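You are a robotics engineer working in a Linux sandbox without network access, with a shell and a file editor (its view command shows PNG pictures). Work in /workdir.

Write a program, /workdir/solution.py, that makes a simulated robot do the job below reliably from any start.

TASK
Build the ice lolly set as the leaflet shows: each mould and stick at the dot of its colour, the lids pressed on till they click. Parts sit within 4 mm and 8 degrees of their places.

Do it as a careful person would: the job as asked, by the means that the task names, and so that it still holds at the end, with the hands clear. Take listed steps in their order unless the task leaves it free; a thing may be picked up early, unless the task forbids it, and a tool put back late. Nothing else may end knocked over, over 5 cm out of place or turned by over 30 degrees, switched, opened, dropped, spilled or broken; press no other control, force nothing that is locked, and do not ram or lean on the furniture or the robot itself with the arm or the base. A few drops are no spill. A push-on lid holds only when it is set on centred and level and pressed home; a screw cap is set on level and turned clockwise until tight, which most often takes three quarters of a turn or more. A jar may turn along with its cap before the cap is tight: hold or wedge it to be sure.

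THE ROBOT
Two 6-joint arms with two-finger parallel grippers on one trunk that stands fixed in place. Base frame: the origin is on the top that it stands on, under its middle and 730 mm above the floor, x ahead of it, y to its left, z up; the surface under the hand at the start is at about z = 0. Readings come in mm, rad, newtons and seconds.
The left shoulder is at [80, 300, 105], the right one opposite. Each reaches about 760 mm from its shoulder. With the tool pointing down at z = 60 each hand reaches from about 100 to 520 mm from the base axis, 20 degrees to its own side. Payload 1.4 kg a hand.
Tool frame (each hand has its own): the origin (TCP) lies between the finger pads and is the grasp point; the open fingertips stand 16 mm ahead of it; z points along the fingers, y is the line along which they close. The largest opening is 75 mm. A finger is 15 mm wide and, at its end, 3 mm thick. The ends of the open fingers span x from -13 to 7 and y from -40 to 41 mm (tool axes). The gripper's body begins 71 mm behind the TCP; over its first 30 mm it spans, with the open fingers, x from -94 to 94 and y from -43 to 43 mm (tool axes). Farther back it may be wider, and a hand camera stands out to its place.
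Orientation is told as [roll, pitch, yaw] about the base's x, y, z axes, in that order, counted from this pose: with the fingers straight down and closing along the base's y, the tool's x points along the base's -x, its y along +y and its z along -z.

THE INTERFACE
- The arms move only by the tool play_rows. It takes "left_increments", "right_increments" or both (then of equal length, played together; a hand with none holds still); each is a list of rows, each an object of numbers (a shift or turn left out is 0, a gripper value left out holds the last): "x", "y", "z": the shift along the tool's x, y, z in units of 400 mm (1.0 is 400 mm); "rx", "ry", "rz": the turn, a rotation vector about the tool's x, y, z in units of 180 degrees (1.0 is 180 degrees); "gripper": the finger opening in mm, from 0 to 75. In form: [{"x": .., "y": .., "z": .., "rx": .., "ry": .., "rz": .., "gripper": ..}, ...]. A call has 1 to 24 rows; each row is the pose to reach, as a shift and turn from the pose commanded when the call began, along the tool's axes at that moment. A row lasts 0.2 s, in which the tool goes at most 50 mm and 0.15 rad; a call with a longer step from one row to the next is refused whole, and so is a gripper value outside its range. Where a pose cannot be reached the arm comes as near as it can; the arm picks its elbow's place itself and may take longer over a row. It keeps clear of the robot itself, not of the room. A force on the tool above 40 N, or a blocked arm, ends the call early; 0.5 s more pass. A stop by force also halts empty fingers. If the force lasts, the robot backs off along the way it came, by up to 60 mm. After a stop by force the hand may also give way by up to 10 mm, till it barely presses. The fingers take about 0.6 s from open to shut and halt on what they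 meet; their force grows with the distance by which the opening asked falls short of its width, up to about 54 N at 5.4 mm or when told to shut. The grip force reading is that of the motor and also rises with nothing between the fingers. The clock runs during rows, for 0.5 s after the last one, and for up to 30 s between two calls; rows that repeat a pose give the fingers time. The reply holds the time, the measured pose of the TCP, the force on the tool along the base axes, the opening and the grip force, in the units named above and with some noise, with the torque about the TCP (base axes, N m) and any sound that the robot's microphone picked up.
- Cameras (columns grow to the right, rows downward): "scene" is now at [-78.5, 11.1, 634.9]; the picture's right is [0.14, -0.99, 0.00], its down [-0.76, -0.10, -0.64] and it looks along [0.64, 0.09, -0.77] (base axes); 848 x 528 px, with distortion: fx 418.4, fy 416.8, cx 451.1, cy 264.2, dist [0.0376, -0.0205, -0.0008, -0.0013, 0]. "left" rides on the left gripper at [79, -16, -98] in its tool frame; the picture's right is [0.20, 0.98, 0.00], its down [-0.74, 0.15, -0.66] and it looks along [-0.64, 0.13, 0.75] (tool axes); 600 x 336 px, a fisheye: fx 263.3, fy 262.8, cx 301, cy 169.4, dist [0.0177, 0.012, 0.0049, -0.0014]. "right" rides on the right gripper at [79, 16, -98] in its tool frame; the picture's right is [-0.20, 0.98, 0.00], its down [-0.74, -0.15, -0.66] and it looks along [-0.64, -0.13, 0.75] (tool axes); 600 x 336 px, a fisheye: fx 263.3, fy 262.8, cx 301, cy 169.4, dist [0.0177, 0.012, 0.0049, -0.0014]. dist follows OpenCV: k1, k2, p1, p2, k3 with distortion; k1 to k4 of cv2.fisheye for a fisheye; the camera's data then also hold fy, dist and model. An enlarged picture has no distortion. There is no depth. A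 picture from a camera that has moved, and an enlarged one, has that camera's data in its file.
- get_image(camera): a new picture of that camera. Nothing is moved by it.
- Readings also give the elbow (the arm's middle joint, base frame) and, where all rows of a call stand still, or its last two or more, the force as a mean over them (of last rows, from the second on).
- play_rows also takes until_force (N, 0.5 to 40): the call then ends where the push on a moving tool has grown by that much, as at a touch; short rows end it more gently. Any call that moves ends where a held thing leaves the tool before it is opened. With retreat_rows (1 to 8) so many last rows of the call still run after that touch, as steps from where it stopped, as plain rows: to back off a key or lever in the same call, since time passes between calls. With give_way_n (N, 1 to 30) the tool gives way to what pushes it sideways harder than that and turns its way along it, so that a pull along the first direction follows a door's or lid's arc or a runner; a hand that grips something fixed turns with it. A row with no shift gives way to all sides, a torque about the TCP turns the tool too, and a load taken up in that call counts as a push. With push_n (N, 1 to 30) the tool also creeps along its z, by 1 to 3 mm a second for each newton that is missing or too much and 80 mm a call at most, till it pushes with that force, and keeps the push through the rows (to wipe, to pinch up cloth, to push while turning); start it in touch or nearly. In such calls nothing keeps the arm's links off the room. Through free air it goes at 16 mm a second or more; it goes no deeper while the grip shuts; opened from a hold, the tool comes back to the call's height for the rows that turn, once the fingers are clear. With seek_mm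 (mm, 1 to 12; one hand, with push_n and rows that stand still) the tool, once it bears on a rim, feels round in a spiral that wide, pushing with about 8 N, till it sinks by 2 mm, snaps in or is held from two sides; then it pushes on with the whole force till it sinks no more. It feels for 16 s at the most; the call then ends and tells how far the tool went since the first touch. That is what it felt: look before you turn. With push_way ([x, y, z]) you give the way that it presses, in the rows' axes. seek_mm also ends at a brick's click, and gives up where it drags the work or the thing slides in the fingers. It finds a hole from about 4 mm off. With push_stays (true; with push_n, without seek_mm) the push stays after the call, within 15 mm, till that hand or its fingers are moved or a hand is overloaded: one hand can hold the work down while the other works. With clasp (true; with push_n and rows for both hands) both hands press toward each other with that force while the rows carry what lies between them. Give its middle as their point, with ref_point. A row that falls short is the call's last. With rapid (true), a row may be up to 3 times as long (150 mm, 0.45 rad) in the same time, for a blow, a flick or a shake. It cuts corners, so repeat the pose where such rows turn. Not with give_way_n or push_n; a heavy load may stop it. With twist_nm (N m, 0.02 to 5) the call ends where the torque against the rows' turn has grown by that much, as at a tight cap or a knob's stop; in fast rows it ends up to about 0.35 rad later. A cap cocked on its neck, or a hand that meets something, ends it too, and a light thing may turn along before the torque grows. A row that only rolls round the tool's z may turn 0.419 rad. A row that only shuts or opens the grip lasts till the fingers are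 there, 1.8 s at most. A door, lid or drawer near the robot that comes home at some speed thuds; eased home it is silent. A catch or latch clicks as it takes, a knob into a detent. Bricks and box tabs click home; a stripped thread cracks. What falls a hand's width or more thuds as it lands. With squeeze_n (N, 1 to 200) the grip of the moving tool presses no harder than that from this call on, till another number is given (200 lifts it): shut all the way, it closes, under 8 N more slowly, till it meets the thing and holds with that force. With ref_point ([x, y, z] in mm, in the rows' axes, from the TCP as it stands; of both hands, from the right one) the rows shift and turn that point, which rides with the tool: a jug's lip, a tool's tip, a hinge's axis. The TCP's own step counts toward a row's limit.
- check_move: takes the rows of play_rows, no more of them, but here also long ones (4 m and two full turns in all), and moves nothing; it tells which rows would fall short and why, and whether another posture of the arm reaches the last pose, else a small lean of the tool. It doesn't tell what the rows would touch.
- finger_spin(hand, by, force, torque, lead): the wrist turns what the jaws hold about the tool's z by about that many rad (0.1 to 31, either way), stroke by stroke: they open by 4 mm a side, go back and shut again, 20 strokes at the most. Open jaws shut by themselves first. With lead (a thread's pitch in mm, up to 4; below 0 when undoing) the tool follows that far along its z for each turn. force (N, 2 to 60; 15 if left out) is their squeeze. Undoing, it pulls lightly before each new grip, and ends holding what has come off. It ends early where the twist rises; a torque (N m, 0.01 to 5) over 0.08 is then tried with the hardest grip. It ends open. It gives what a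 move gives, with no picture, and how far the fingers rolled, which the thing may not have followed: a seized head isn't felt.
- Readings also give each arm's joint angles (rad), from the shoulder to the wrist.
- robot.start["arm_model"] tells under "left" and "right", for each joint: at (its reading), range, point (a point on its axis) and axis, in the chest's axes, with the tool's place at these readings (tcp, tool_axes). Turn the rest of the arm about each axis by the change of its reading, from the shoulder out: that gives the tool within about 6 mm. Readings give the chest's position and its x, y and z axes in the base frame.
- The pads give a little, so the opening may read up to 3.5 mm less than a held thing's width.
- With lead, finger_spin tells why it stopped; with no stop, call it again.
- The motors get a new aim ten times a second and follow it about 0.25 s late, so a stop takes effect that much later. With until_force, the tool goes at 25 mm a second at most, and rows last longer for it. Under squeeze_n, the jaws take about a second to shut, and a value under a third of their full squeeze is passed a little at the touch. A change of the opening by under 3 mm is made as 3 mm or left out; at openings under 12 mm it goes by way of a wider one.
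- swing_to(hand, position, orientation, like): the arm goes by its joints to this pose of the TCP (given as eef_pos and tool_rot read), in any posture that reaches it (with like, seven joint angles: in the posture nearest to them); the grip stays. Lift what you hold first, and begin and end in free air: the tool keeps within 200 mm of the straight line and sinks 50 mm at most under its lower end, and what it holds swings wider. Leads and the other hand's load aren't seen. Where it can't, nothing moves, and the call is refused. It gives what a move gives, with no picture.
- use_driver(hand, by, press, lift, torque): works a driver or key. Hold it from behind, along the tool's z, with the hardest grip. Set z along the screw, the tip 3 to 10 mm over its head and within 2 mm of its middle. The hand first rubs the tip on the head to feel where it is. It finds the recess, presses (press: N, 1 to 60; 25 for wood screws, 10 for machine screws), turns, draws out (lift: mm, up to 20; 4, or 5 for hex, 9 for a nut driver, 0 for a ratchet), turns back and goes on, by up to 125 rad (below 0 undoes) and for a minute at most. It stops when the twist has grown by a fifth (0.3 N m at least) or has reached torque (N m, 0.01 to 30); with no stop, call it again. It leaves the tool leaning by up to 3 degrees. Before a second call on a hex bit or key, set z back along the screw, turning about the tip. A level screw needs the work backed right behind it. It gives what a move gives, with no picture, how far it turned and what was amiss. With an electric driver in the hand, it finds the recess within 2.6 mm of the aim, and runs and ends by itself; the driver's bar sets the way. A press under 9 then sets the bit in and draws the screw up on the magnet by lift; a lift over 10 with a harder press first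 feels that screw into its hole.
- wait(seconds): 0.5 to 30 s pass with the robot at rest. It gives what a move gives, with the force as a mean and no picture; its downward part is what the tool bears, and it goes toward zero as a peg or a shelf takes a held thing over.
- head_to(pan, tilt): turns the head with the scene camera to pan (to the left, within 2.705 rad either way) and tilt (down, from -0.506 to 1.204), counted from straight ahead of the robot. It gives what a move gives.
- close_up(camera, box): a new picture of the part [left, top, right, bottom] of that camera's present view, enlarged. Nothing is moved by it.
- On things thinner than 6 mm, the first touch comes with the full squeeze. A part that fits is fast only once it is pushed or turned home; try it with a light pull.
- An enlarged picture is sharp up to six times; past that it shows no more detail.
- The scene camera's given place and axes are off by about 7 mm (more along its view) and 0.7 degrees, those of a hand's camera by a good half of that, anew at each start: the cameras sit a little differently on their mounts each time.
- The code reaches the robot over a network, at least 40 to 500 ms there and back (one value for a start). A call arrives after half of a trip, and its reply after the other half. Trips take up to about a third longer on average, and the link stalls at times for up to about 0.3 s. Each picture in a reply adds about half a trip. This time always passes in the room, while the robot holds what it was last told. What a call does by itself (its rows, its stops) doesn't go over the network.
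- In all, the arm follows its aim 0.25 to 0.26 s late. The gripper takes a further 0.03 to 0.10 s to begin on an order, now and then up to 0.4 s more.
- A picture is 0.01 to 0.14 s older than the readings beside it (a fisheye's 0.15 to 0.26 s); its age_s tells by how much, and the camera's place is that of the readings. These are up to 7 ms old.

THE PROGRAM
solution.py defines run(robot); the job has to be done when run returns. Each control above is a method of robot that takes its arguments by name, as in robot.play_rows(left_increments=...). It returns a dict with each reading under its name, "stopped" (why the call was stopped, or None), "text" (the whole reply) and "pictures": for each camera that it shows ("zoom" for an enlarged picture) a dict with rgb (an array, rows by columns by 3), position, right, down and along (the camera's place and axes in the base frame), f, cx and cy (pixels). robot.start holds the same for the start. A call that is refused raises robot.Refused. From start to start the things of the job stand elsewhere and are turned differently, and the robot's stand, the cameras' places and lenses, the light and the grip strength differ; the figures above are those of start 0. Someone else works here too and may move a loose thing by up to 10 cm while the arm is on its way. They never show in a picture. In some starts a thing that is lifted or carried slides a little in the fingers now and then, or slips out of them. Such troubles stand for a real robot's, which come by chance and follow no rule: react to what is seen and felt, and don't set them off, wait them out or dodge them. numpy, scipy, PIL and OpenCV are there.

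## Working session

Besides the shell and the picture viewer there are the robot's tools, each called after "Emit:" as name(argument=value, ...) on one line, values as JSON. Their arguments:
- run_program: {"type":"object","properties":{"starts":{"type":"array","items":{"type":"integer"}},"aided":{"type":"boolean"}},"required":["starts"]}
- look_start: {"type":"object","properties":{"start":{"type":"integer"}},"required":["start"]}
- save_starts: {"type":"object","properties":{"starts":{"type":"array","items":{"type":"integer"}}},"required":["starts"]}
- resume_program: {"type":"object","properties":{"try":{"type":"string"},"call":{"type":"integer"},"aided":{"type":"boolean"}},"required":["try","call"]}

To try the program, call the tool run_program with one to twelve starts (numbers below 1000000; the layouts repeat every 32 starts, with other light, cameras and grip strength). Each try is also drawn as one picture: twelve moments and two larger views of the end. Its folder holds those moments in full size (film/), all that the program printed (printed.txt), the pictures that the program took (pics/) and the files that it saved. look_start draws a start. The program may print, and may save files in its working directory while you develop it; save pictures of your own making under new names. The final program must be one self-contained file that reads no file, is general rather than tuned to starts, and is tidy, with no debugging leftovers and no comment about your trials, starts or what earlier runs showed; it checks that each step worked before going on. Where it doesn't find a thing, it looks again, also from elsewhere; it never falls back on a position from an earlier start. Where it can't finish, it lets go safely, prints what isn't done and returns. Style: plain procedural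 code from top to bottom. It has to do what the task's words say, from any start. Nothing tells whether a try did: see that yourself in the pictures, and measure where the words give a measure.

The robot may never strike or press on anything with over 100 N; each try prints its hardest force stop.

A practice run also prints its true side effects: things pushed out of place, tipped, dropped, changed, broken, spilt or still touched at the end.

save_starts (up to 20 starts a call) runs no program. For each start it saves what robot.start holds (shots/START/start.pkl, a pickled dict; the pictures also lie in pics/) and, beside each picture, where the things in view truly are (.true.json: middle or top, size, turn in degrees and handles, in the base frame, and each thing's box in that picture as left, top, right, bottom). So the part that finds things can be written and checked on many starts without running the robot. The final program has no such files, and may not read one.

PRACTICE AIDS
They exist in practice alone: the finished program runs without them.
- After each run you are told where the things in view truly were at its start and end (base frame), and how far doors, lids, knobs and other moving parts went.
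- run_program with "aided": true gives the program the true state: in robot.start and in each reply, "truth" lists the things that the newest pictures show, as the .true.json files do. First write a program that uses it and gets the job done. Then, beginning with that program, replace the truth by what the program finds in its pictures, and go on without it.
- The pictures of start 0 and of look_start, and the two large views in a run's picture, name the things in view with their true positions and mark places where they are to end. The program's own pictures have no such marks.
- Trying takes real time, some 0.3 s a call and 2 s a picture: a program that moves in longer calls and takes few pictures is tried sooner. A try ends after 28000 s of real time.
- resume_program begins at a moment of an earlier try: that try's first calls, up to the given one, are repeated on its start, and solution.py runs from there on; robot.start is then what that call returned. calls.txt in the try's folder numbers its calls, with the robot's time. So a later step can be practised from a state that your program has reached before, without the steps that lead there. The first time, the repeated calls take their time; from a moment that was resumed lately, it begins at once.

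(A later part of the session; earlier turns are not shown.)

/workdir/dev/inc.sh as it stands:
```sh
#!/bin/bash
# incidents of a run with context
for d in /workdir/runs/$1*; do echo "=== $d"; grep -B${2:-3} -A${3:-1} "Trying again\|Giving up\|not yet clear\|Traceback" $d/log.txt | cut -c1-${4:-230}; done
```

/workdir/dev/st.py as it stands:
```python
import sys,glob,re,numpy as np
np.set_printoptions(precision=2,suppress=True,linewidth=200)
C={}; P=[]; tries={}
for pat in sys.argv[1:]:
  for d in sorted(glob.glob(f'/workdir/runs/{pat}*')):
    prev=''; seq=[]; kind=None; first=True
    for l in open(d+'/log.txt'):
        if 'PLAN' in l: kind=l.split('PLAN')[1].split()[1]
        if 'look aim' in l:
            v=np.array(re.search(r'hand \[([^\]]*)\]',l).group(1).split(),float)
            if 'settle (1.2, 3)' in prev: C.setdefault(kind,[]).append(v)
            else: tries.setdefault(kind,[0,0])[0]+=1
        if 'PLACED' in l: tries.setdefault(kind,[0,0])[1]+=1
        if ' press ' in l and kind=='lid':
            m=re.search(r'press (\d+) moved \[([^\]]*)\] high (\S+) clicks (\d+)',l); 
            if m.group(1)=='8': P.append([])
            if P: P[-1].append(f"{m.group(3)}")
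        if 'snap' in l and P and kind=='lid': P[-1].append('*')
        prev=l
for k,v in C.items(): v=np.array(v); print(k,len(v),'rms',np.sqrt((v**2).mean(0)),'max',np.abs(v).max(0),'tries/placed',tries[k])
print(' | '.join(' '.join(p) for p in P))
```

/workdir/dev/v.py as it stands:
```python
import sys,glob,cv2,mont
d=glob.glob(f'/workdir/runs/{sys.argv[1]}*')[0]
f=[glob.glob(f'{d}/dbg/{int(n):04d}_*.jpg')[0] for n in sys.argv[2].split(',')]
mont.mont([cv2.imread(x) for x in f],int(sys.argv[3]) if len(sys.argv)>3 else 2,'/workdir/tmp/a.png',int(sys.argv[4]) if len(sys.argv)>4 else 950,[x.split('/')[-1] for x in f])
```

Emit:
resume_program(try="044_start81", call=546)

```text
start 81: the program ran to its end; ended at 1072 s after 252 calls; force stops 0; side effects: none; picture: runs/047_start81/film.png
truly, at the start (base frame, mm): lolly stand base middle [382.0, 9.0, 13.0], turned -93.0 degrees; end frame middle [409.0, -317.0, 43.0], turned 5.0 degrees; end frame middle [474.0, -312.0, 43.0], turned 5.0 degrees; mould deck middle [371.0, -224.0, 24.0], turned 5.0 degrees; lolly mould middle [390.0, 368.0, 47.0], turned 0.0 degrees; lolly stick middle [443.0, 294.0, 58.0], turned 0.0 degrees; lolly mould middle [589.0, 383.0, 11.0], turned 35.0 degrees; lolly stick middle [337.0, 294.0, 58.0], turned 0.0 degrees; lolly mould middle [336.0, 368.0, 47.0], turned 0.0 degrees; lolly stick middle [499.0, 294.0, 58.0], turned 0.0 degrees; lolly mould middle [440.0, 431.0, 38.0], turned -156.0 degrees; lolly stick middle [391.0, 294.0, 58.0], turned 0.0 degrees; lolly mould middle [282.0, 434.0, 38.0], turned 69.0 degrees; lolly stick middle [283.0, 294.0, 58.0], turned 0.0 degrees; lolly filler middle [308.0, -293.0, 41.0], turned -85.0 degrees; drip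 lid middle [336.0, 216.0, 17.0], turned 0.0 degrees
truly, at the end (base frame, mm): lolly stand base middle [382.0, 9.0, 13.0], turned -93.0 degrees; end frame middle [376.0, -123.0, 46.0], turned 87.0 degrees; end frame middle [388.0, 141.0, 46.0], turned 87.0 degrees; mould deck middle [382.0, 10.0, 65.0], turned -93.0 degrees; lolly mould middle [387.0, 110.0, 50.0], turned -93.0 degrees; lolly stick middle [386.0, 110.0, 85.0], turned -92.0 degrees; lolly mould middle [385.0, 70.0, 50.0], turned -93.0 degrees; lolly stick middle [385.0, 69.0, 85.0], turned -93.0 degrees; lolly mould middle [383.0, 30.0, 50.0], turned -93.0 degrees; lolly stick middle [383.0, 29.0, 85.0], turned -93.0 degrees; lolly mould middle [381.0, -10.0, 50.0], turned 87.0 degrees; lolly stick middle [381.0, -11.0, 85.0], turned -93.0 degrees; lolly mould middle [379.0, -50.0, 50.0], turned -93.0 degrees; lolly stick middle [379.0, -50.0, 85.0], turned -91.0 degrees; lolly filler middle [378.0, -92.0, 66.0], turned 102.0 degrees; drip lid middle [381.0, -10.0, 89.0], turned -93.0 degrees
The set is built.
seated 19 calls 798 real 245
```

```bash
cd /workdir; sed -n 1,75p runs/047_start81/log.txt | cut -c1-230
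```

```text
[548 0s 3r] PLAN yellow stick [386.9 294.9  58. ] yaw 0.1 tilt 0.0 m 0.96/153 x 20 left cost 1.8 skew 0 tilt 44 ['24 [-6.8  0.  85.3] [ 0.7  0.  -0.7]'] 
[548 0s 3r]     route left 52 gaps 33 24 24 [-0.  -0.3  2.1  0.5  0.   0. ]
[550 755s 6r]     settle (3, 2) x 1 z 131.3 left [ 0.2 -1.   1.5] 0.4deg F [1.7 0.3 2.5]
[552 755s 8r]   look come_to hand [-0.5 -0.1  1.4 -0.   0.1  0.1] | [ 0.4  0.1 -0.3  0.  -0.  -0. ] | stick 0.89/219
[553 758s 9r]     settle (1.5, 3) x 1 z 118.0 left [ 0.5 -0.5 -0.1] 0.1deg F [0.6 0.6 1. ]
[554 759s 9r]     settle (1.1, 4) x 1 z 94.0 left [ 0.6 -0.4  0.4] 0.1deg F [0.7 1.3 2.3]
[555 761s 10r]     fingers 0 45 -> 23.2 40.1
[558 763s 14r]   look see_held hand [ 0.7 -0.   0.9  0.  -0.1 -0. ] | [ 0.6  0.5 -0.8  0.6  0.2 -0.9] | stick 0.98/253
[558 763s 14r]     route left 51 gaps 8 8 18 [-0.6  0.4  1.1  1.1 -0.6 -0.9]
[561 769s 19r]   stand [ 0.1  0.6  0.  -0.  -0.  -0.3] 0.24
[563 769s 22r]   look aim hand [-2.2 -1.7 -0.3  0.  -0.3 -0.1] | [ 0.1  0.2 -0.2  0.   0.5 -0.1] [ 0.1 -0.1  0.   0.  -0.   0.1] | stick 0.97/285 base 0.79/49 deck 0.98/619 mould 0.76/14 mould 0.88/27 mould 0.58/22 lid 0.90/291 li
[564 773s 23r]     settle (2, 2) x 1 z 193.4 left [ 0.3  0.7 -0.1] 0.3deg F [-0.1 -0.7  0.9]
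[565 774s 24r]     settle (1.2, 3) x 1 z 184.4 left [0.3 0.9 1.8] 0.4deg F [ 6.3 -2.4  3.9]
[567 774s 27r]   look aim hand [-0.5  0.  -0.1 -0.  -0.1  0.1] | [ 0.  -0.  -0.  -0.2 -0.  -0.1] [ 0.1 -0.3  0.   0.   0.   0. ] | stick 0.98/250 base 0.46/82 deck 0.98/690 mould 0.86/27 mould 0.66/41 mould 0.55/33 lid 0.89/286 li
[568 776s 28r]     settle (0.9, 7) x 1 z 181.3 left [0.1 0.4 0.7] 0.1deg F [ 2.9 -1.5  1. ]
[569 778s 28r]     settle (1.2, 2) x 1 z 163.8 left [0.1 0.3 0.8] 0.1deg F [ 3.9 -2.6  2.3]
[570 779s 29r]     settle (1.2, 2) x 1 z 150.8 left [ 0.5 -0.1  0.5] 0.1deg F [ 6.1 -3.3  2.4]
[571 780s 31r]     settle (1.2, 2) x 1 z 137.8 left [0.1 0.3 1.5] 0.1deg F [ 5.8 -1.9  2.2]
[572 781s 32r]     settle (1.2, 2) x 1 z 124.8 left [0.3 0.  0.2] 0.1deg F [ 1.8 -1.5  0.4]
[574 784s 34r]     settle (1.2, 2) x 2 z 117.8 left [-1.6  1.2 -1.2] 0.5deg F [-1.   0.1 -0.5]
[575 785s 34r]     fingers 33.0 -> 32.8 0.0
[578 787s 37r]   look place hand [-0.8 -0.2  0.4 -0.1 -0.1  0.2] | [-0.2 -1.  -0.1 -0.8  0.3 -0.5] | stick 0.75/151 lid 0.98/225
[578 787s 37r] PLACED yellow stick [378.3 -12.   84.9] yaw -93.2 tilt 0.8 m 0.75/151 off [ 1.8 -0.8 -0.1]
[580 787s 41r] PLAN purple stick [278.9 294.6  58. ] yaw 0.2 tilt 0.0 m 0.88/141 x None left cost 2.6 skew 0 tilt 16 ['24 [-2.8  0.  83.4] [ 0.3  0.  -1. ]'] 
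[580 787s 41r]     route left 52 gaps 15 15 16 [-0.  -0.2  2.   1.1  0.   0. ]
[582 798s 44r]     settle (3, 2) x 1 z 129.4 left [ 1.   0.5 -0.8] 0.5deg F [ 2.3 -0.2  2.1]
[584 798s 46r]   look come_to hand [ 0.  -0.2  0.3 -0.2 -0.5 -0. ] | [ 0.1 -0.2  0.   0.   0.2 -0. ] | stick 0.85/249
[585 800s 47r]     settle (1.5, 3) x 1 z 116.4 left [ 1.1 -0.9 -1. ] 0.1deg F [0.1 0.2 2.3]
[588 803s 48r]     settle (1.1, 4) x 3 z 92.4 left [0.4 0.5 0.3] 0.2deg F [-1.6  0.3 -2.9]
[589 805s 49r]     fingers 0 45 -> 22.4 40.1
[592 807s 52r]   look see_held hand [ 0.1  0.1  0.5  0.2  0.1 -0. ] | [-0.5  0.5 -0.1  0.3 -0.2 -0.3] | stick 0.97/229
[592 807s 53r]     route left 34 gaps 10 10 19 [-0.   0.2  1.5  1.2  0.   0. ]
[596 816s 57r]     settle (1.2, 3) x 3 z 140.9 left [ 0.3 -0.6  0.3] 0.1deg F [-0.6 -0.9 -1.8]
[598 816s 60r]   look put_in_holder hand [ 0.6  0.5  0.4 -0.2 -0.2  0.3] | [ 0.1 -0.1 -0.1  0.   0.  -0.2] [-0.2 -0.2 -0.   0.  -0.  -0. ] | stick 0.94/260 stick tray 0.98/1431 stick 0.96/73 stick 0.90/255 stick 0.40/127
[599 818s 61r]     settle (1.2, 3) x 1 z 131.8 left [-0.7  0.4  0.4] 0.0deg F [ 2.8 -0.5  1.2]
[601 818s 63r]   look put_in_holder hand [-0.1 -0.5 -0.5 -0.   0.  -0.1] | [-0.1  0.   0.1 -0.   0.2  0. ] [ 0.1  0.1 -0.   0.  -0.  -0. ] | stick 0.96/263 stick tray 0.98/1333 stick 1.00/63 stick 0.91/268 stick 0.28/92
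[603 822s 64r]     settle (0.9, 7) x 2 z 128.9 left [0.5 0.3 0.3] 0.1deg F [ 2.  -0.7  1.2]
[604 823s 65r]     settle (1.2, 2) x 1 z 111.4 left [ 0.6 -0.2 -0.9] 0.1deg F [0.3 0.  1.6]
[605 824s 66r]     settle (1.2, 2) x 1 z 98.4 left [-0.4 -0.1 -0.3] 0.2deg F [-2.6  0.  -0.4]
[606 826s 66r]     settle (1.2, 2) x 1 z 90.4 left [-0.3 -0.1 -1.4] 0.2deg F [-0.2 -0.2  3.4]
[607 827s 67r]     fingers 33.0 -> 32.8 0.1
[610 829s 69r]   look leave hand [-0.4 -0.   0.5 -0.2 -0.2 -0. ] | [ 0.7  0.3 -0.1 -0.1  0.8 -0.1] | stick 0.93/287
[612 829s 71r] PLAN purple stick [386.8 294.8  58. ] yaw 0.1 tilt 0.0 m 0.93/287 x 60 left cost 2.0 skew 0 tilt 41 ['24 [-6.9  0.  86. ] [ 0.7  0.  -0.8]'] 
[612 829s 71r]     route left 19 gaps 12 12 18 [-0.  -0.2  2.1  0.6  0.   0. ]
[614 835s 73r]     settle (3, 2) x 1 z 132.0 left [-0.2 -1.1 -1. ] 0.4deg F [ 4.4 -0.8  1.8]
[616 835s 75r]   look come_to hand [-0.1 -1.6  1.3  0.  -0.  -0. ] | [ 1.1  0.5 -0.1  0.1  0.1 -0. ] | stick 0.87/266
[617 838s 76r]     settle (1.5, 3) x 1 z 118.9 left [-0.2 -0.4 -0.6] 0.1deg F [1.2 0.  2. ]
[618 839s 76r]     settle (1.1, 4) x 1 z 94.9 left [-0.1 -0.4 -0.8] 0.1deg F [1.8 0.7 0. ]
[619 841s 77r]     fingers 0 45 -> 23.2 40.0
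[622 843s 81r]   look see_held hand [-0.5  1.6  0.3 -0.2 -0.1 -0. ] | [-0.3  0.8  1.9  1.4  0.5 -1.6] | stick 0.88/305
[622 843s 81r]     route left 52 gaps 8 8 18 [-0.7  0.5  0.9  1.2 -0.5 -0.8]
[626 851s 88r]   stand [ 0.  -0.1  0.  -0.   0.   0.1] 0.31
[628 851s 90r]   look aim hand [-1.9 -0.9 -0.3 -0.  -0.2 -0.2] | [ 0.6  0.1 -1.1  0.8  0.4  0.7] [ 0.3  0.3  0.   0.  -0.  -0.1] | stick 0.95/307 base 0.90/48 deck 0.98/547 mould 0.79/14 mould 0.90/27 lid 0.87/254 lid 0.97/119 sti
[629 855s 91r]     settle (2, 2) x 1 z 197.3 left [ 0.4 -0.1  2.6] 0.3deg F [ 7.7 -4.9  4.1]
[630 856s 91r]     settle (1.2, 3) x 1 z 188.3 left [-0.5  0.2  0.8] 0.1deg F [ 6.  -6.   4.3]
[632 856s 94r]   look aim hand [ 0.1 -0.   0.3  0.  -0.1  0. ] | [-0.   0.   0.3  0.4 -0.4  0.9] [ 0.1 -0.1  0.   0.   0.   0. ] | stick 0.93/255 base 0.61/84 deck 0.99/574 mould 0.90/30 mould 0.83/44 lid 0.79/225 lid 0.97/128 sti
[633 859s 95r]     settle (0.9, 7) x 1 z 185.5 left [-0.8 -0.   0.5] 0.1deg F [-0.3  0.5  0.4]
[634 860s 96r]     settle (1.2, 2) x 1 z 168.0 left [0.1 0.  1.7] 0.1deg F [ 4.7 -3.3  2.4]
[635 861s 97r]     settle (1.2, 2) x 1 z 155.0 left [-0.   0.  -0.3] 0.1deg F [ 6.1 -3.9  2.7]
[636 862s 98r]     settle (1.2, 2) x 1 z 142.0 left [ 0.6 -0.3  0.6] 0.1deg F [ 5.2 -2.   1.5]
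[637 864s 99r]     settle (1.2, 2) x 1 z 129.0 left [-0.5  0.5 -1.8] 0.0deg F [ 1.8 -1.5  1.1]
[638 865s 100r]     settle (1.2, 2) x 1 z 122.0 left [ 0.1 -0.1 -1.1] 0.1deg F [ 2.7 -1.3  0.5]
[639 866s 100r]     fingers 33.0 -> 32.8 0.1
[642 868s 103r]   look place hand [ 0.  -0.2  0.7  0.  -0.1  0.1] | [ 0.6 -0.7  0.4 -0.7 -1.2  3. ] | stick 0.96/130 lid 0.84/201
[642 868s 103r] PLACED purple stick [377.7 -51.2  85.3] yaw -89.6 tilt 1.3 m 0.96/130 off [0.7 0.3 0.4]
[644 868s 105r] PLAN red stick [494.6 295.3  58. ] yaw 0.2 tilt 0.0 m 1.00/63 x -20 left cost 2.4 skew 0 tilt 36 ['24 [-4.3  0.  83.5] [ 0.6  0.  -0.8]'] 
[644 868s 105r]     route left 52 gaps 19 14 14 [-0.   0.3  1.6  0.7  0.   0. ]
[646 877s 107r]     settle (3, 2) x 1 z 129.5 left [ 0.8 -0.6  1.8] 0.1deg F [-1.1  0.5 -0.3]
[648 877s 109r]   look come_to hand [-1.4  0.2  1.8 -0.1  0.   0. ] | [ 1.1  0.3 -0.4  0.1  0.1 -0. ] | stick 0.84/271
[649 879s 110r]     settle (1.5, 3) x 1 z 116.1 left [-0.7 -0.4 -1.6] 0.2deg F [0.7 0.4 2.7]
[650 880s 110r]     settle (1.1, 4) x 1 z 92.1 left [ 0.  -0.4 -0.7] 0.2deg F [ 0.8 -0.1  2.6]
[651 882s 111r]     fingers 0 45 -> 22.8 40.1
[654 884s 114r]   look see_held hand [ 0.   0.2  0.6 -0.1 -0.1 -0. ] | [ 0.3  1.3  1.6  1.   0.3 -0.6] | stick 0.95/286
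[654 884s 114r]     route left 52 gaps 6 6 18 [-0.6  0.4  1.1  1.3 -0.5 -1. ]
[657 891s 119r]   stand [-0.3 -0.1  0.  -0.   0.   0.1] 0.26
```

```bash
cd /workdir; for s in 71 76 77 79 82; do dev/inc.sh 044_start$s 7 2 200; done; python3 dev/st.py 044 | tail -30
```

```text
=== /workdir/runs/044_start71
[379 476s 437r]     settle (3, 2) x 1 z 64.9 left [ 0.4 -0.   0.7] 0.2deg F [-1.1 -1.   2. ]
[381 476s 439r]   look come_to hand [ 1.7 -0.7  0.6  0.  -0.  -0. ] | [-0.3 -0.1  0.2  0.1 -0.2 -0. ] | lid 0.95/410
[382 478s 440r]     settle (1.5, 3) x 1 z 52.0 left [ 0.1 -0.2  0.9] 0.2deg F [ 0.6 -1.6  2.5]
[383 479s 440r]     settle (1.1, 4) x 1 z 28.0 left [ 0.4 -0.6 -0.4] 0.2deg F [-1.1 -0.1  1.2]
[384 480s 441r]     fingers 0 45 -> 47.2 41.5
[387 483s 445r]   look see_held hand [-0.4  0.2  0.2 -0.   0.   0. ] | [-0.9  0.2  1.4  0.1 -0.5  0.3] | lid 0.75/182
[387 483s 446r] FAILED white lid [327.9 215.1  52.2] yaw 1.9 tilt 21.2 m 0.63/114 off [-270.2  -77.5  -36.3]
[387 483s 446r] PRINT Trying again: the white lid lies badly in the fingers
[390 486s 450r]   look see_held hand [-0.6 -2.3 -0.4 -0.  -0.  -0. ] | [-2.   0.   2.8 -0.2  3.2 -0.1] | lid 0.73/149
[390 486s 451r]     route left 50 gaps 21 20 20 [-0.7  0.6  1.   1.1 -0.4 -0.7]
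=== /workdir/runs/044_start76
[375 427s 423r] PLACED white lid [370.  -43.2  88.4] yaw -268.2 tilt 0.3 m 0.91/214 off [-0.1  0.8 -0.1]
[377 427s 425r] PLAN white lid [330.  220.1  16.5] yaw 0.6 tilt 0.0 m 0.94/228 x 20 left cost 2.9 skew 0 tilt 24 ['48 [-6.1  0.  19.2] [ 0.4  0.  -0.9]'] 
[377 427s 425r]     route right 46 gaps 36 36 80 [ 0.  -0.6  1.2  1.4  0.   0. ]
[378 432s 427r]     route left 43 gaps 80 18 18 [-0.3 -0.1  2.2  0.7  0.1  0.3]
[380 437s 429r]     settle (3, 2) x 1 z 65.2 left [-0.4 -0.2 -0.6] 0.4deg F [-0.3  1.4  1.7]
[382 437s 431r]   look come_to hand [ 0.8 -3.5 -1.  -0.1 -0.1 -0. ] | [-2.5  0.5  0.1  1.  -0.   2.8] | lid 0.24/440
[382 437s 431r] FORGET come_to white lid [326.8 234.8  16.8] yaw 3.3 tilt 1.2 m 0.46/405
[382 437s 431r] PRINT Trying again: the white lid is not where it was
[383 440s 431r]     route left 37 gaps 13 13 80 [ 0.  -0.6  1.2  1.4  0.   0. ]
[387 444s 435r]   stand [-0.1 -0.   0.   0.   0.   0. ] 0.28
=== /workdir/runs/044_start77
[402 512s 455r]     settle (1.2, 3) x 1 z 114.5 left [ 0.5 -1.   0.6] 0.4deg F [-1.1  2.8 -1.5]
[404 512s 458r]   look aim hand [ 1.  -2.1  0.  -0.1 -0.4 -0.3] | [-0.1  0.   0.4  0.2 -0.4 -0.1] [ 0.1  0.4  0.   0.  -0.  -0.3] | lid 0.76/65 base 0.58/533 deck 0.97/432 mould 0.00/0 mould 0.62/92
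[407 516s 460r]     settle (0.6, 7) x 3 z 112.0 left [-0.2 -0.5 -0.5] 0.3deg F [ 3.3 -4.2  0.6]
[410 521s 465r]     press 8 moved [-0.2  0.4 -0.6] high 0.1 clicks 0
[412 528s 472r]     press 22 moved [ 0.7  1.9 -0.3] high -0.2 clicks 0
[414 535s 479r]    TEXT ['stopped in row 1 (left hand): the arm was blocked; the commanded pose is now the measured one']
[414 535s 479r] FAILED white lid [435.8 -40.   90.1] yaw -76.3 tilt 2.0 m 0.76/65 off [-1.2  6.1  1.6]
[414 535s 479r] PRINT Trying again: the left arm was stopped: stopped in row 1 (left hand): the arm was blocked; the commanded pose is now the measured one
[418 538s 484r]   look see_held hand [ 1.2 -2.   0.  -0.2 -0.1  0. ] | [ 0.  -0.1 -0.3 -0.5 -0.1 -0.6] | lid 0.53/52
[419 541s 487r]     route left 2 gaps 22 22 23 [-1.   0.7  0.9  1.3  0.4 -2. ]
--
[422 542s 490r]     route left 2 gaps 20 20 20 [-1.   0.7  1.   1.3  0.4 -2. ]
[425 544s 493r]   stand [-0.2  0.8 -0.   0.  -0.   0.6] 0.43
[425 544s 493r]     route left 2 gaps 20 20 20 [-1.   0.7  1.   1.3  0.4 -2. ]
[428 546s 497r]   stand [ 0.2 -0.8  0.  -0.  -0.  -0.6] 0.20
[430 546s 499r]   look aim hand [ 0.8 -1.4 -2.   0.3 -0.6  0. ] | [-0.1  0.1 -0.1  0.3 -0.1 -0. ] [ 0.1  1.   0.   0.  -0.   0.3] | lid 0.52/68 base 0.56/510 deck 0.92/536 mould 0.67/28 mould 0.82/98
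[432 546s 501r]   look see_held hand [ 0. -0.  0. -0. -0.  0.] | [-2.7  0.6  4.9 -0.2  1.6 -0.9] | lid 0.61/43
[432 546s 502r] FAILED white lid [432.7 -46.9 113.4] yaw -75.9 tilt 10.5 m 0.84/59 off [ 4.6  1.6 24.9]
[432 546s 502r] PRINT Trying again: the left arm cannot reach that far
[435 551s 505r]   look see_held hand [ 1.2 -1.7  0.2 -0.2 -0.1  0. ] | [-0.7  0.3  4.5 -1.6 -8.5  0.2] | lid 0.88/47
[435 551s 510r]     route left 111 gaps 15 15 49 [-0.9  0.5  1.6  1.  -0.5  1.4]
--
[826 1032s 929r] PLACED green stick [394.  110.9  85.3] yaw -76.7 tilt 1.6 m 0.79/155 off [2.3 1.4 0.3]
[828 1032s 931r] PLAN pink filler [ 602.7 -266.4   32. ] yaw -2.6 tilt 0.0 m 0.96/209 x 102 right cost 2.4 skew 0 tilt 35 ['38 [-4.4  0.  60.7] [ 0.6 -0.  -0.8]'] 
[828 1032s 931r]     route left 39 gaps 19 19 77 [ 0.  -0.6  1.2  1.4  0.   0. ]
[829 1038s 933r]     route right 52 gaps 80 25 25 [ 0.1  0.7  1.1  0.8 -0.1 -0.1]
[831 1043s 936r]     settle (3, 2) x 1 z 97.7 left [ 2.3 -1.3  1.6] 0.4deg F [1.6 1.3 1. ]
[833 1043s 938r]   look come_to hand [-0.7 -0.6 -0.8 -0.   0.1  0. ] | [ 2.4 -2.7  0.1  0.  -3.2  0.2] | filler 0.12/393
[833 1043s 938r] FORGET come_to pink filler [ 606.9 -269.9   31.9] yaw -8.2 tilt 6.3 m 0.12/379
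[833 1043s 938r] PRINT Trying again: the pink filler is not where it was
[834 1046s 938r]     route right 52 gaps 22 22 80 [ 0.  -0.6  1.2  1.4  0.   0. ]
[838 1051s 944r]   stand [ 0.   0.3  0.   0.   0.  -0. ] 0.25
=== /workdir/runs/044_start79
=== /workdir/runs/044_start82
[646 725s 725r]     settle (1.5, 3) x 1 z 117.1 left [ 0.8 -0.3  1.5] 0.2deg F [1.3 0.6 1.2]
[647 726s 726r]     settle (1.1, 4) x 1 z 93.1 left [ 0.5 -0.1  0.1] 0.3deg F [0.5 1.  1.6]
[648 728s 726r]     fingers 0 45 -> 9.2 41.1
[651 730s 730r]   look see_held hand [-1.4 -1.2 -1.6  0.   0.1  0.1] | [-1.3 -0.6 -1.   1.9 -0.7  1.3] | stick 0.61/314
[654 733s 734r]     settle (1.5, 2) x 2 z 89.6 left [3.1 3.3 1.2] 0.9deg F [0.  0.6 0.5]
[655 735s 735r]     fingers 19.0 -> 19.2 0.1
[658 736s 738r]   look leave hand [-0.6 -1.6  0.2  0.2  0.2  0.3] | [-1.9 -0.9 -0.2 -0.1  1.6 -2.9] | stick 0.99/265
[658 736s 738r] PRINT Trying again: the purple stick jams in its holder and lifts the tray
[659 738s 739r]     route right 84 gaps 19 19 80 [ 0.  -0.6  1.2  1.4  0.   0. ]
[663 746s 744r] PLAN purple stick [280.6 285.9  58. ] yaw -2.1 tilt 0.0 m 0.99/265 x 60 right cost 3.9 skew 0 tilt 57 ['10 [ 0.  -7.  83.2] [ 0.   0.8 -0.5]'] 
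frame 20 rms [0.52 0.59 0.64 0.13 0.09 0.08] max [1.3 1.3 1.2 0.3 0.2 0.2] tries/placed [20, 20]
deck 10 rms [0.51 0.39 0.47 0.05 0.12 0.14] max [1.1 0.8 0.9 0.1 0.2 0.2] tries/placed [10, 10]
mould 56 rms [1.   0.81 0.62 0.12 0.1  0.14] max [2.4 2.5 1.5 0.3 0.2 0.4] tries/placed [51, 50]
lid 63 rms [0.94 0.99 0.64 0.17 0.14 0.13] max [2.  2.1 1.3 0.4 0.4 0.3] tries/placed [62, 50]
stick 58 rms [0.96 0.74 0.7  0.12 0.14 0.11] max [2.2 1.8 1.5 0.4 0.3 0.4] tries/placed [127, 38]
filler 6 rms [0.54 0.24 0.41 0.08 0.17 0.06] max [1.  0.4 0.8 0.1 0.2 0.1] tries/placed [6, 6]
2.1 * 0.6 | 4.6 | -0.4 * -2.0 | 1.5 * -0.5 | 6.5 | 0.5 * -0.7 | 0.9 * -0.2 | -0.5 * -1.8 | 1.5 * -1.1 | -0.2 * -1.9 | 6.2 | -0.5 * -2.1 | 1.4 * -0.3 | 0.9 * -0.3 | 0.8 * -0.1 | 1.9 * 0.2 | 1.1 * 0.2 | 1.6 * 0.2 | 0.1 -0.2 | 2.2 * -0.9 | 1.3 * -0.4 | 0.9 * -0.9 | 5.8 | 1.1 * -0.7 | 0.9 * -0.9 | 1.3 * -0.0 | 5.3 | 4.0 | 1.2 * -0.6 | 1.0 * -0.8 | 1.7 * 0.3 | 0.9 * -0.4 | 1.0 * -0.6 | -0.2 * -1.4 | 0.6 * -0.5 | 0.6 * -0.8 | 1.9 * 0.2 | 1.3 * 0.1 | 0.6 * -1.2 | 1.1 * -0.3 | 1.4 * 0.2 | 2.3 * -0.1 | 0.8 * -0.4 | 0.6 * -0.8 | 0.6 * -0.3 | 0.9 * -0.8 | 1.0 * -0.4 | 0.4 * -1.4 | 4.2 | -0.4 * -1.7 | 4.8 | 4.1 | 0.2 * -1.2 | 4.6 | 0.3 * -1.1 | 0.9 * -0.5 | 1.4 * -0.5 | -0.5 * -2.3 | -0.2 * -1.2 | 0.3 * -1.5 | 0.1 * -1.4
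```

```bash
cd /workdir; grep -n "" runs/044_start77/log.txt | sed -n '/\[37[0-9] /,/\[47[0-9] /p' | cut -d: -f2- | cut -c1-210 | head -70; python3 dev/v.py 044_start77 $(ls runs/044_start77/dbg | cut -c1-4 | awk '$1>=385 && $1<=435' | sed 's/^0//' | paste -sd,) 2 950
```

```text
[370 474s 417r]     press 4 moved [-1.2  0.7 -1.6] high -69.6 clicks 0
[371 476s 418r]     fingers 49.0 -> 49.1 0.1
[374 478s 421r]   look place hand [ 1.   0.1 -0.5 -0.1 -0.   0.1] | [-0.6  0.  -0.1 -0.1 -0.1 -0.1] | mould 0.91/169 deck 0.99/776
[374 478s 421r] PLACED yellow mould [418.9  -4.6  49.4] yaw -77.1 tilt 0.2 m 0.91/169 off [ 0.5 -0.2 -0.1]
[376 478s 424r] PLAN white lid [181.4 197.    7.5] yaw 87.4 tilt 0.0 m 0.99/257 x 60 left cost 3.9 skew 0 tilt 20 ['28 [ 0.  -1.5 20.4] [ 0.   0.3 -0.9]'] 
[376 478s 424r]     route left 62 gaps 30 30 37 [-0.5  0.1  2.1  1.3 -0.1  0.4]
[378 486s 427r]     settle (3, 2) x 1 z 57.4 left [-0.1  0.8  0.1] 0.4deg F [ 1.1 -1.4  2.2]
[380 486s 429r]   look come_to hand [ 1.3 -0.4 -1.6 -0.1 -0.1  0. ] | [-0.2 -0.   0.2  0.7  0.2  0. ] | lid 0.99/436
[381 488s 429r]     settle (1.5, 3) x 1 z 44.6 left [ 0.7 -0.7  0.4] 0.5deg F [-0.9  2.   0.7]
[382 489s 430r]     settle (1.1, 4) x 1 z 20.6 left [ 0.3 -0.4 -1.4] 0.3deg F [-0.6  0.3  1.7]
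[383 491s 431r]     fingers 0 45 -> 27.2 43.7
[386 493s 434r]   look see_held hand [-0.6 -0.1  0.1 -0.  -0.1  0. ] | [ 0.4 -0.9 -0.5 -0.   0.1 -0.2] | lid 0.83/252
[386 493s 434r]     route left 93 gaps 45 20 20 [-0.9  0.8  0.8  1.4  0.3 -2. ]
[390 502s 442r]   stand [-0.1  0.9  0.  -0.  -0.   0.2] 0.13
[392 502s 445r]   look aim hand [ 1.4 -1.2 -1.6  0.  -0.3  0.5] | [-0.5  0.2  2.1 -0.1 -6.1 -0.1] [ 0.1  0.3  0.   0.  -0.   0.3] | lid 0.45/79 base 0.46/533 deck 0.91/661 mould 0.70/45 mould 0.89/162
[394 502s 448r]   look see_held hand [-0.  -0.1 -0.   0.   0.  -0. ] | [ 0.  -0.   0.  -0.4 -0.2 -0.2] | lid 0.60/62
[396 507s 450r]     settle (2, 2) x 2 z 121.8 left [0.9 1.  5.1] 0.5deg F [ 2.2 -3.4  1.6]
[399 510s 452r]     settle (1.2, 3) x 3 z 112.8 left [0.6 0.5 0.6] 0.2deg F [ 0.5 -0.6 -1.2]
[401 510s 454r]   look aim hand [ 1.2 -2.1 -0.5 -0.1 -0.2  0. ] | [-0.3  0.2  1.7 -0.3 -6.3  0. ] [-0.1  0.5 -0.   0.  -0.  -0.1] | lid 0.56/61 base 0.50/512 deck 0.94/574 mould 0.44/36 mould 0.78/95
[402 512s 455r]     settle (1.2, 3) x 1 z 114.5 left [ 0.5 -1.   0.6] 0.4deg F [-1.1  2.8 -1.5]
[404 512s 458r]   look aim hand [ 1.  -2.1  0.  -0.1 -0.4 -0.3] | [-0.1  0.   0.4  0.2 -0.4 -0.1] [ 0.1  0.4  0.   0.  -0.  -0.3] | lid 0.76/65 base 0.58/533 deck 0.97/432 mould 0.00/0 mould 0.62/92
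[407 516s 460r]     settle (0.6, 7) x 3 z 112.0 left [-0.2 -0.5 -0.5] 0.3deg F [ 3.3 -4.2  0.6]
[410 521s 465r]     press 8 moved [-0.2  0.4 -0.6] high 0.1 clicks 0
[412 528s 472r]     press 22 moved [ 0.7  1.9 -0.3] high -0.2 clicks 0
[414 535s 479r]    TEXT ['stopped in row 1 (left hand): the arm was blocked; the commanded pose is now the measured one']
[414 535s 479r] FAILED white lid [435.8 -40.   90.1] yaw -76.3 tilt 2.0 m 0.76/65 off [-1.2  6.1  1.6]
[414 535s 479r] PRINT Trying again: the left arm was stopped: stopped in row 1 (left hand): the arm was blocked; the commanded pose is now the measured one
[418 538s 484r]   look see_held hand [ 1.2 -2.   0.  -0.2 -0.1  0. ] | [ 0.  -0.1 -0.3 -0.5 -0.1 -0.6] | lid 0.53/52
[419 541s 487r]     route left 2 gaps 22 22 23 [-1.   0.7  0.9  1.3  0.4 -2. ]
[422 542s 490r]   stand [ 0.1 -1.   0.  -0.  -0.  -0.5] 0.17
[422 542s 490r]     route left 2 gaps 20 20 20 [-1.   0.7  1.   1.3  0.4 -2. ]
[425 544s 493r]   stand [-0.2  0.8 -0.   0.  -0.   0.6] 0.43
[425 544s 493r]     route left 2 gaps 20 20 20 [-1.   0.7  1.   1.3  0.4 -2. ]
[428 546s 497r]   stand [ 0.2 -0.8  0.  -0.  -0.  -0.6] 0.20
[430 546s 499r]   look aim hand [ 0.8 -1.4 -2.   0.3 -0.6  0. ] | [-0.1  0.1 -0.1  0.3 -0.1 -0. ] [ 0.1  1.   0.   0.  -0.   0.3] | lid 0.52/68 base 0.56/510 deck 0.92/536 mould 0.67/28 mould 0.82/98
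[432 546s 501r]   look see_held hand [ 0. -0.  0. -0. -0.  0.] | [-2.7  0.6  4.9 -0.2  1.6 -0.9] | lid 0.61/43
[432 546s 502r] FAILED white lid [432.7 -46.9 113.4] yaw -75.9 tilt 10.5 m 0.84/59 off [ 4.6  1.6 24.9]
[432 546s 502r] PRINT Trying again: the left arm cannot reach that far
[435 551s 505r]   look see_held hand [ 1.2 -1.7  0.2 -0.2 -0.1  0. ] | [-0.7  0.3  4.5 -1.6 -8.5  0.2] | lid 0.88/47
[435 551s 510r]     route left 111 gaps 15 15 49 [-0.9  0.5  1.6  1.  -0.5  1.4]
[440 569s 520r]     settle (1.5, 3) x 3 z 34.9 left [-0.1  0.2 -0.5] 0.2deg F [ 0.  -0.9  0.1]
[441 570s 521r]     settle (1, 3) x 1 z 26.9 left [ 0.5 -0.5 -0.2] 0.2deg F [-0.2  0.   2.2]
[442 571s 522r]     fingers 37.0 -> 37.0 0.0
[445 573s 524r]   look leave hand [-0.2 -0.8 -1.1 -0.  -0.  -0.1] | [-2.6 -2.7  0.2  0.  -0.2 -4. ] | lid 1.00/390
[447 573s 529r] PLAN white lid [200.6 -80.2   7.7] yaw -243.9 tilt 0.2 m 1.00/390 x 60 right cost 2.7 skew 0 tilt 15 ['48 [ 1.2  0.  22.3] [-0.3  0.  -1. ]'] 
[447 573s 529r]     route left 56 gaps 36 36 77 [ 0.  -0.6  1.2  1.4  0.   0. ]
[448 580s 531r]     route right 63 gaps 80 37 37 [ 1.2  0.2  1.9  1.2 -0.2  0.8]
[451 587s 534r]     settle (3, 2) x 2 z 59.5 left [-2.5 -1.5 -1.1] 0.6deg F [ 0.8 -0.5  0.1]
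[453 587s 535r]   look come_to hand [-2.9  1.4 -2.3 -0.1 -0.  -0. ] | [-3.6  1.1  0.2  0.3  0.5  0.1] | lid 0.97/272
[456 591s 537r]     settle (1.5, 3) x 3 z 46.8 left [-1.2 -1.5 -0.2] 0.3deg F [0.8 2.  0.7]
[459 594s 538r]     settle (1.1, 4) x 3 z 22.8 left [-0.7 -0.6  0.1] 0.1deg F [ 1.9  2.7 -1. ]
[460 596s 539r]     fingers 0 45 -> 47.0 43.2
[463 598s 542r]   look see_held hand [ 0.2  0.4  0.5 -0.1  0.1  0. ] | [-0.3  0.7 -0.3 -0.3 -0.  -0.1] | lid 1.00/160
[463 598s 542r]     route right 96 gaps 47 22 22 [ 0.4  0.6  1.1  1.4  0.3 -1.7]
[467 607s 551r]   stand [-0.1  0.3 -0.   0.  -0.  -0. ] 0.53
[469 607s 553r]   look aim hand [-0.7  0.2  0.4 -0.  -0.7 -0.1] | [-0.2 -0.1  0.4 -0.2 -0.5 -0.1] [ 0.  -1.3 -0.  -0.  -0.   0.1] | lid 0.93/150 base 0.42/623 deck 0.92/879 mould 0.82/127 mould 0.90/236
[470 610s 554r]     settle (2, 2) x 1 z 123.5 left [-0.8 -0.7  0.1] 0.1deg F [7.6 2.5 2.4]
```

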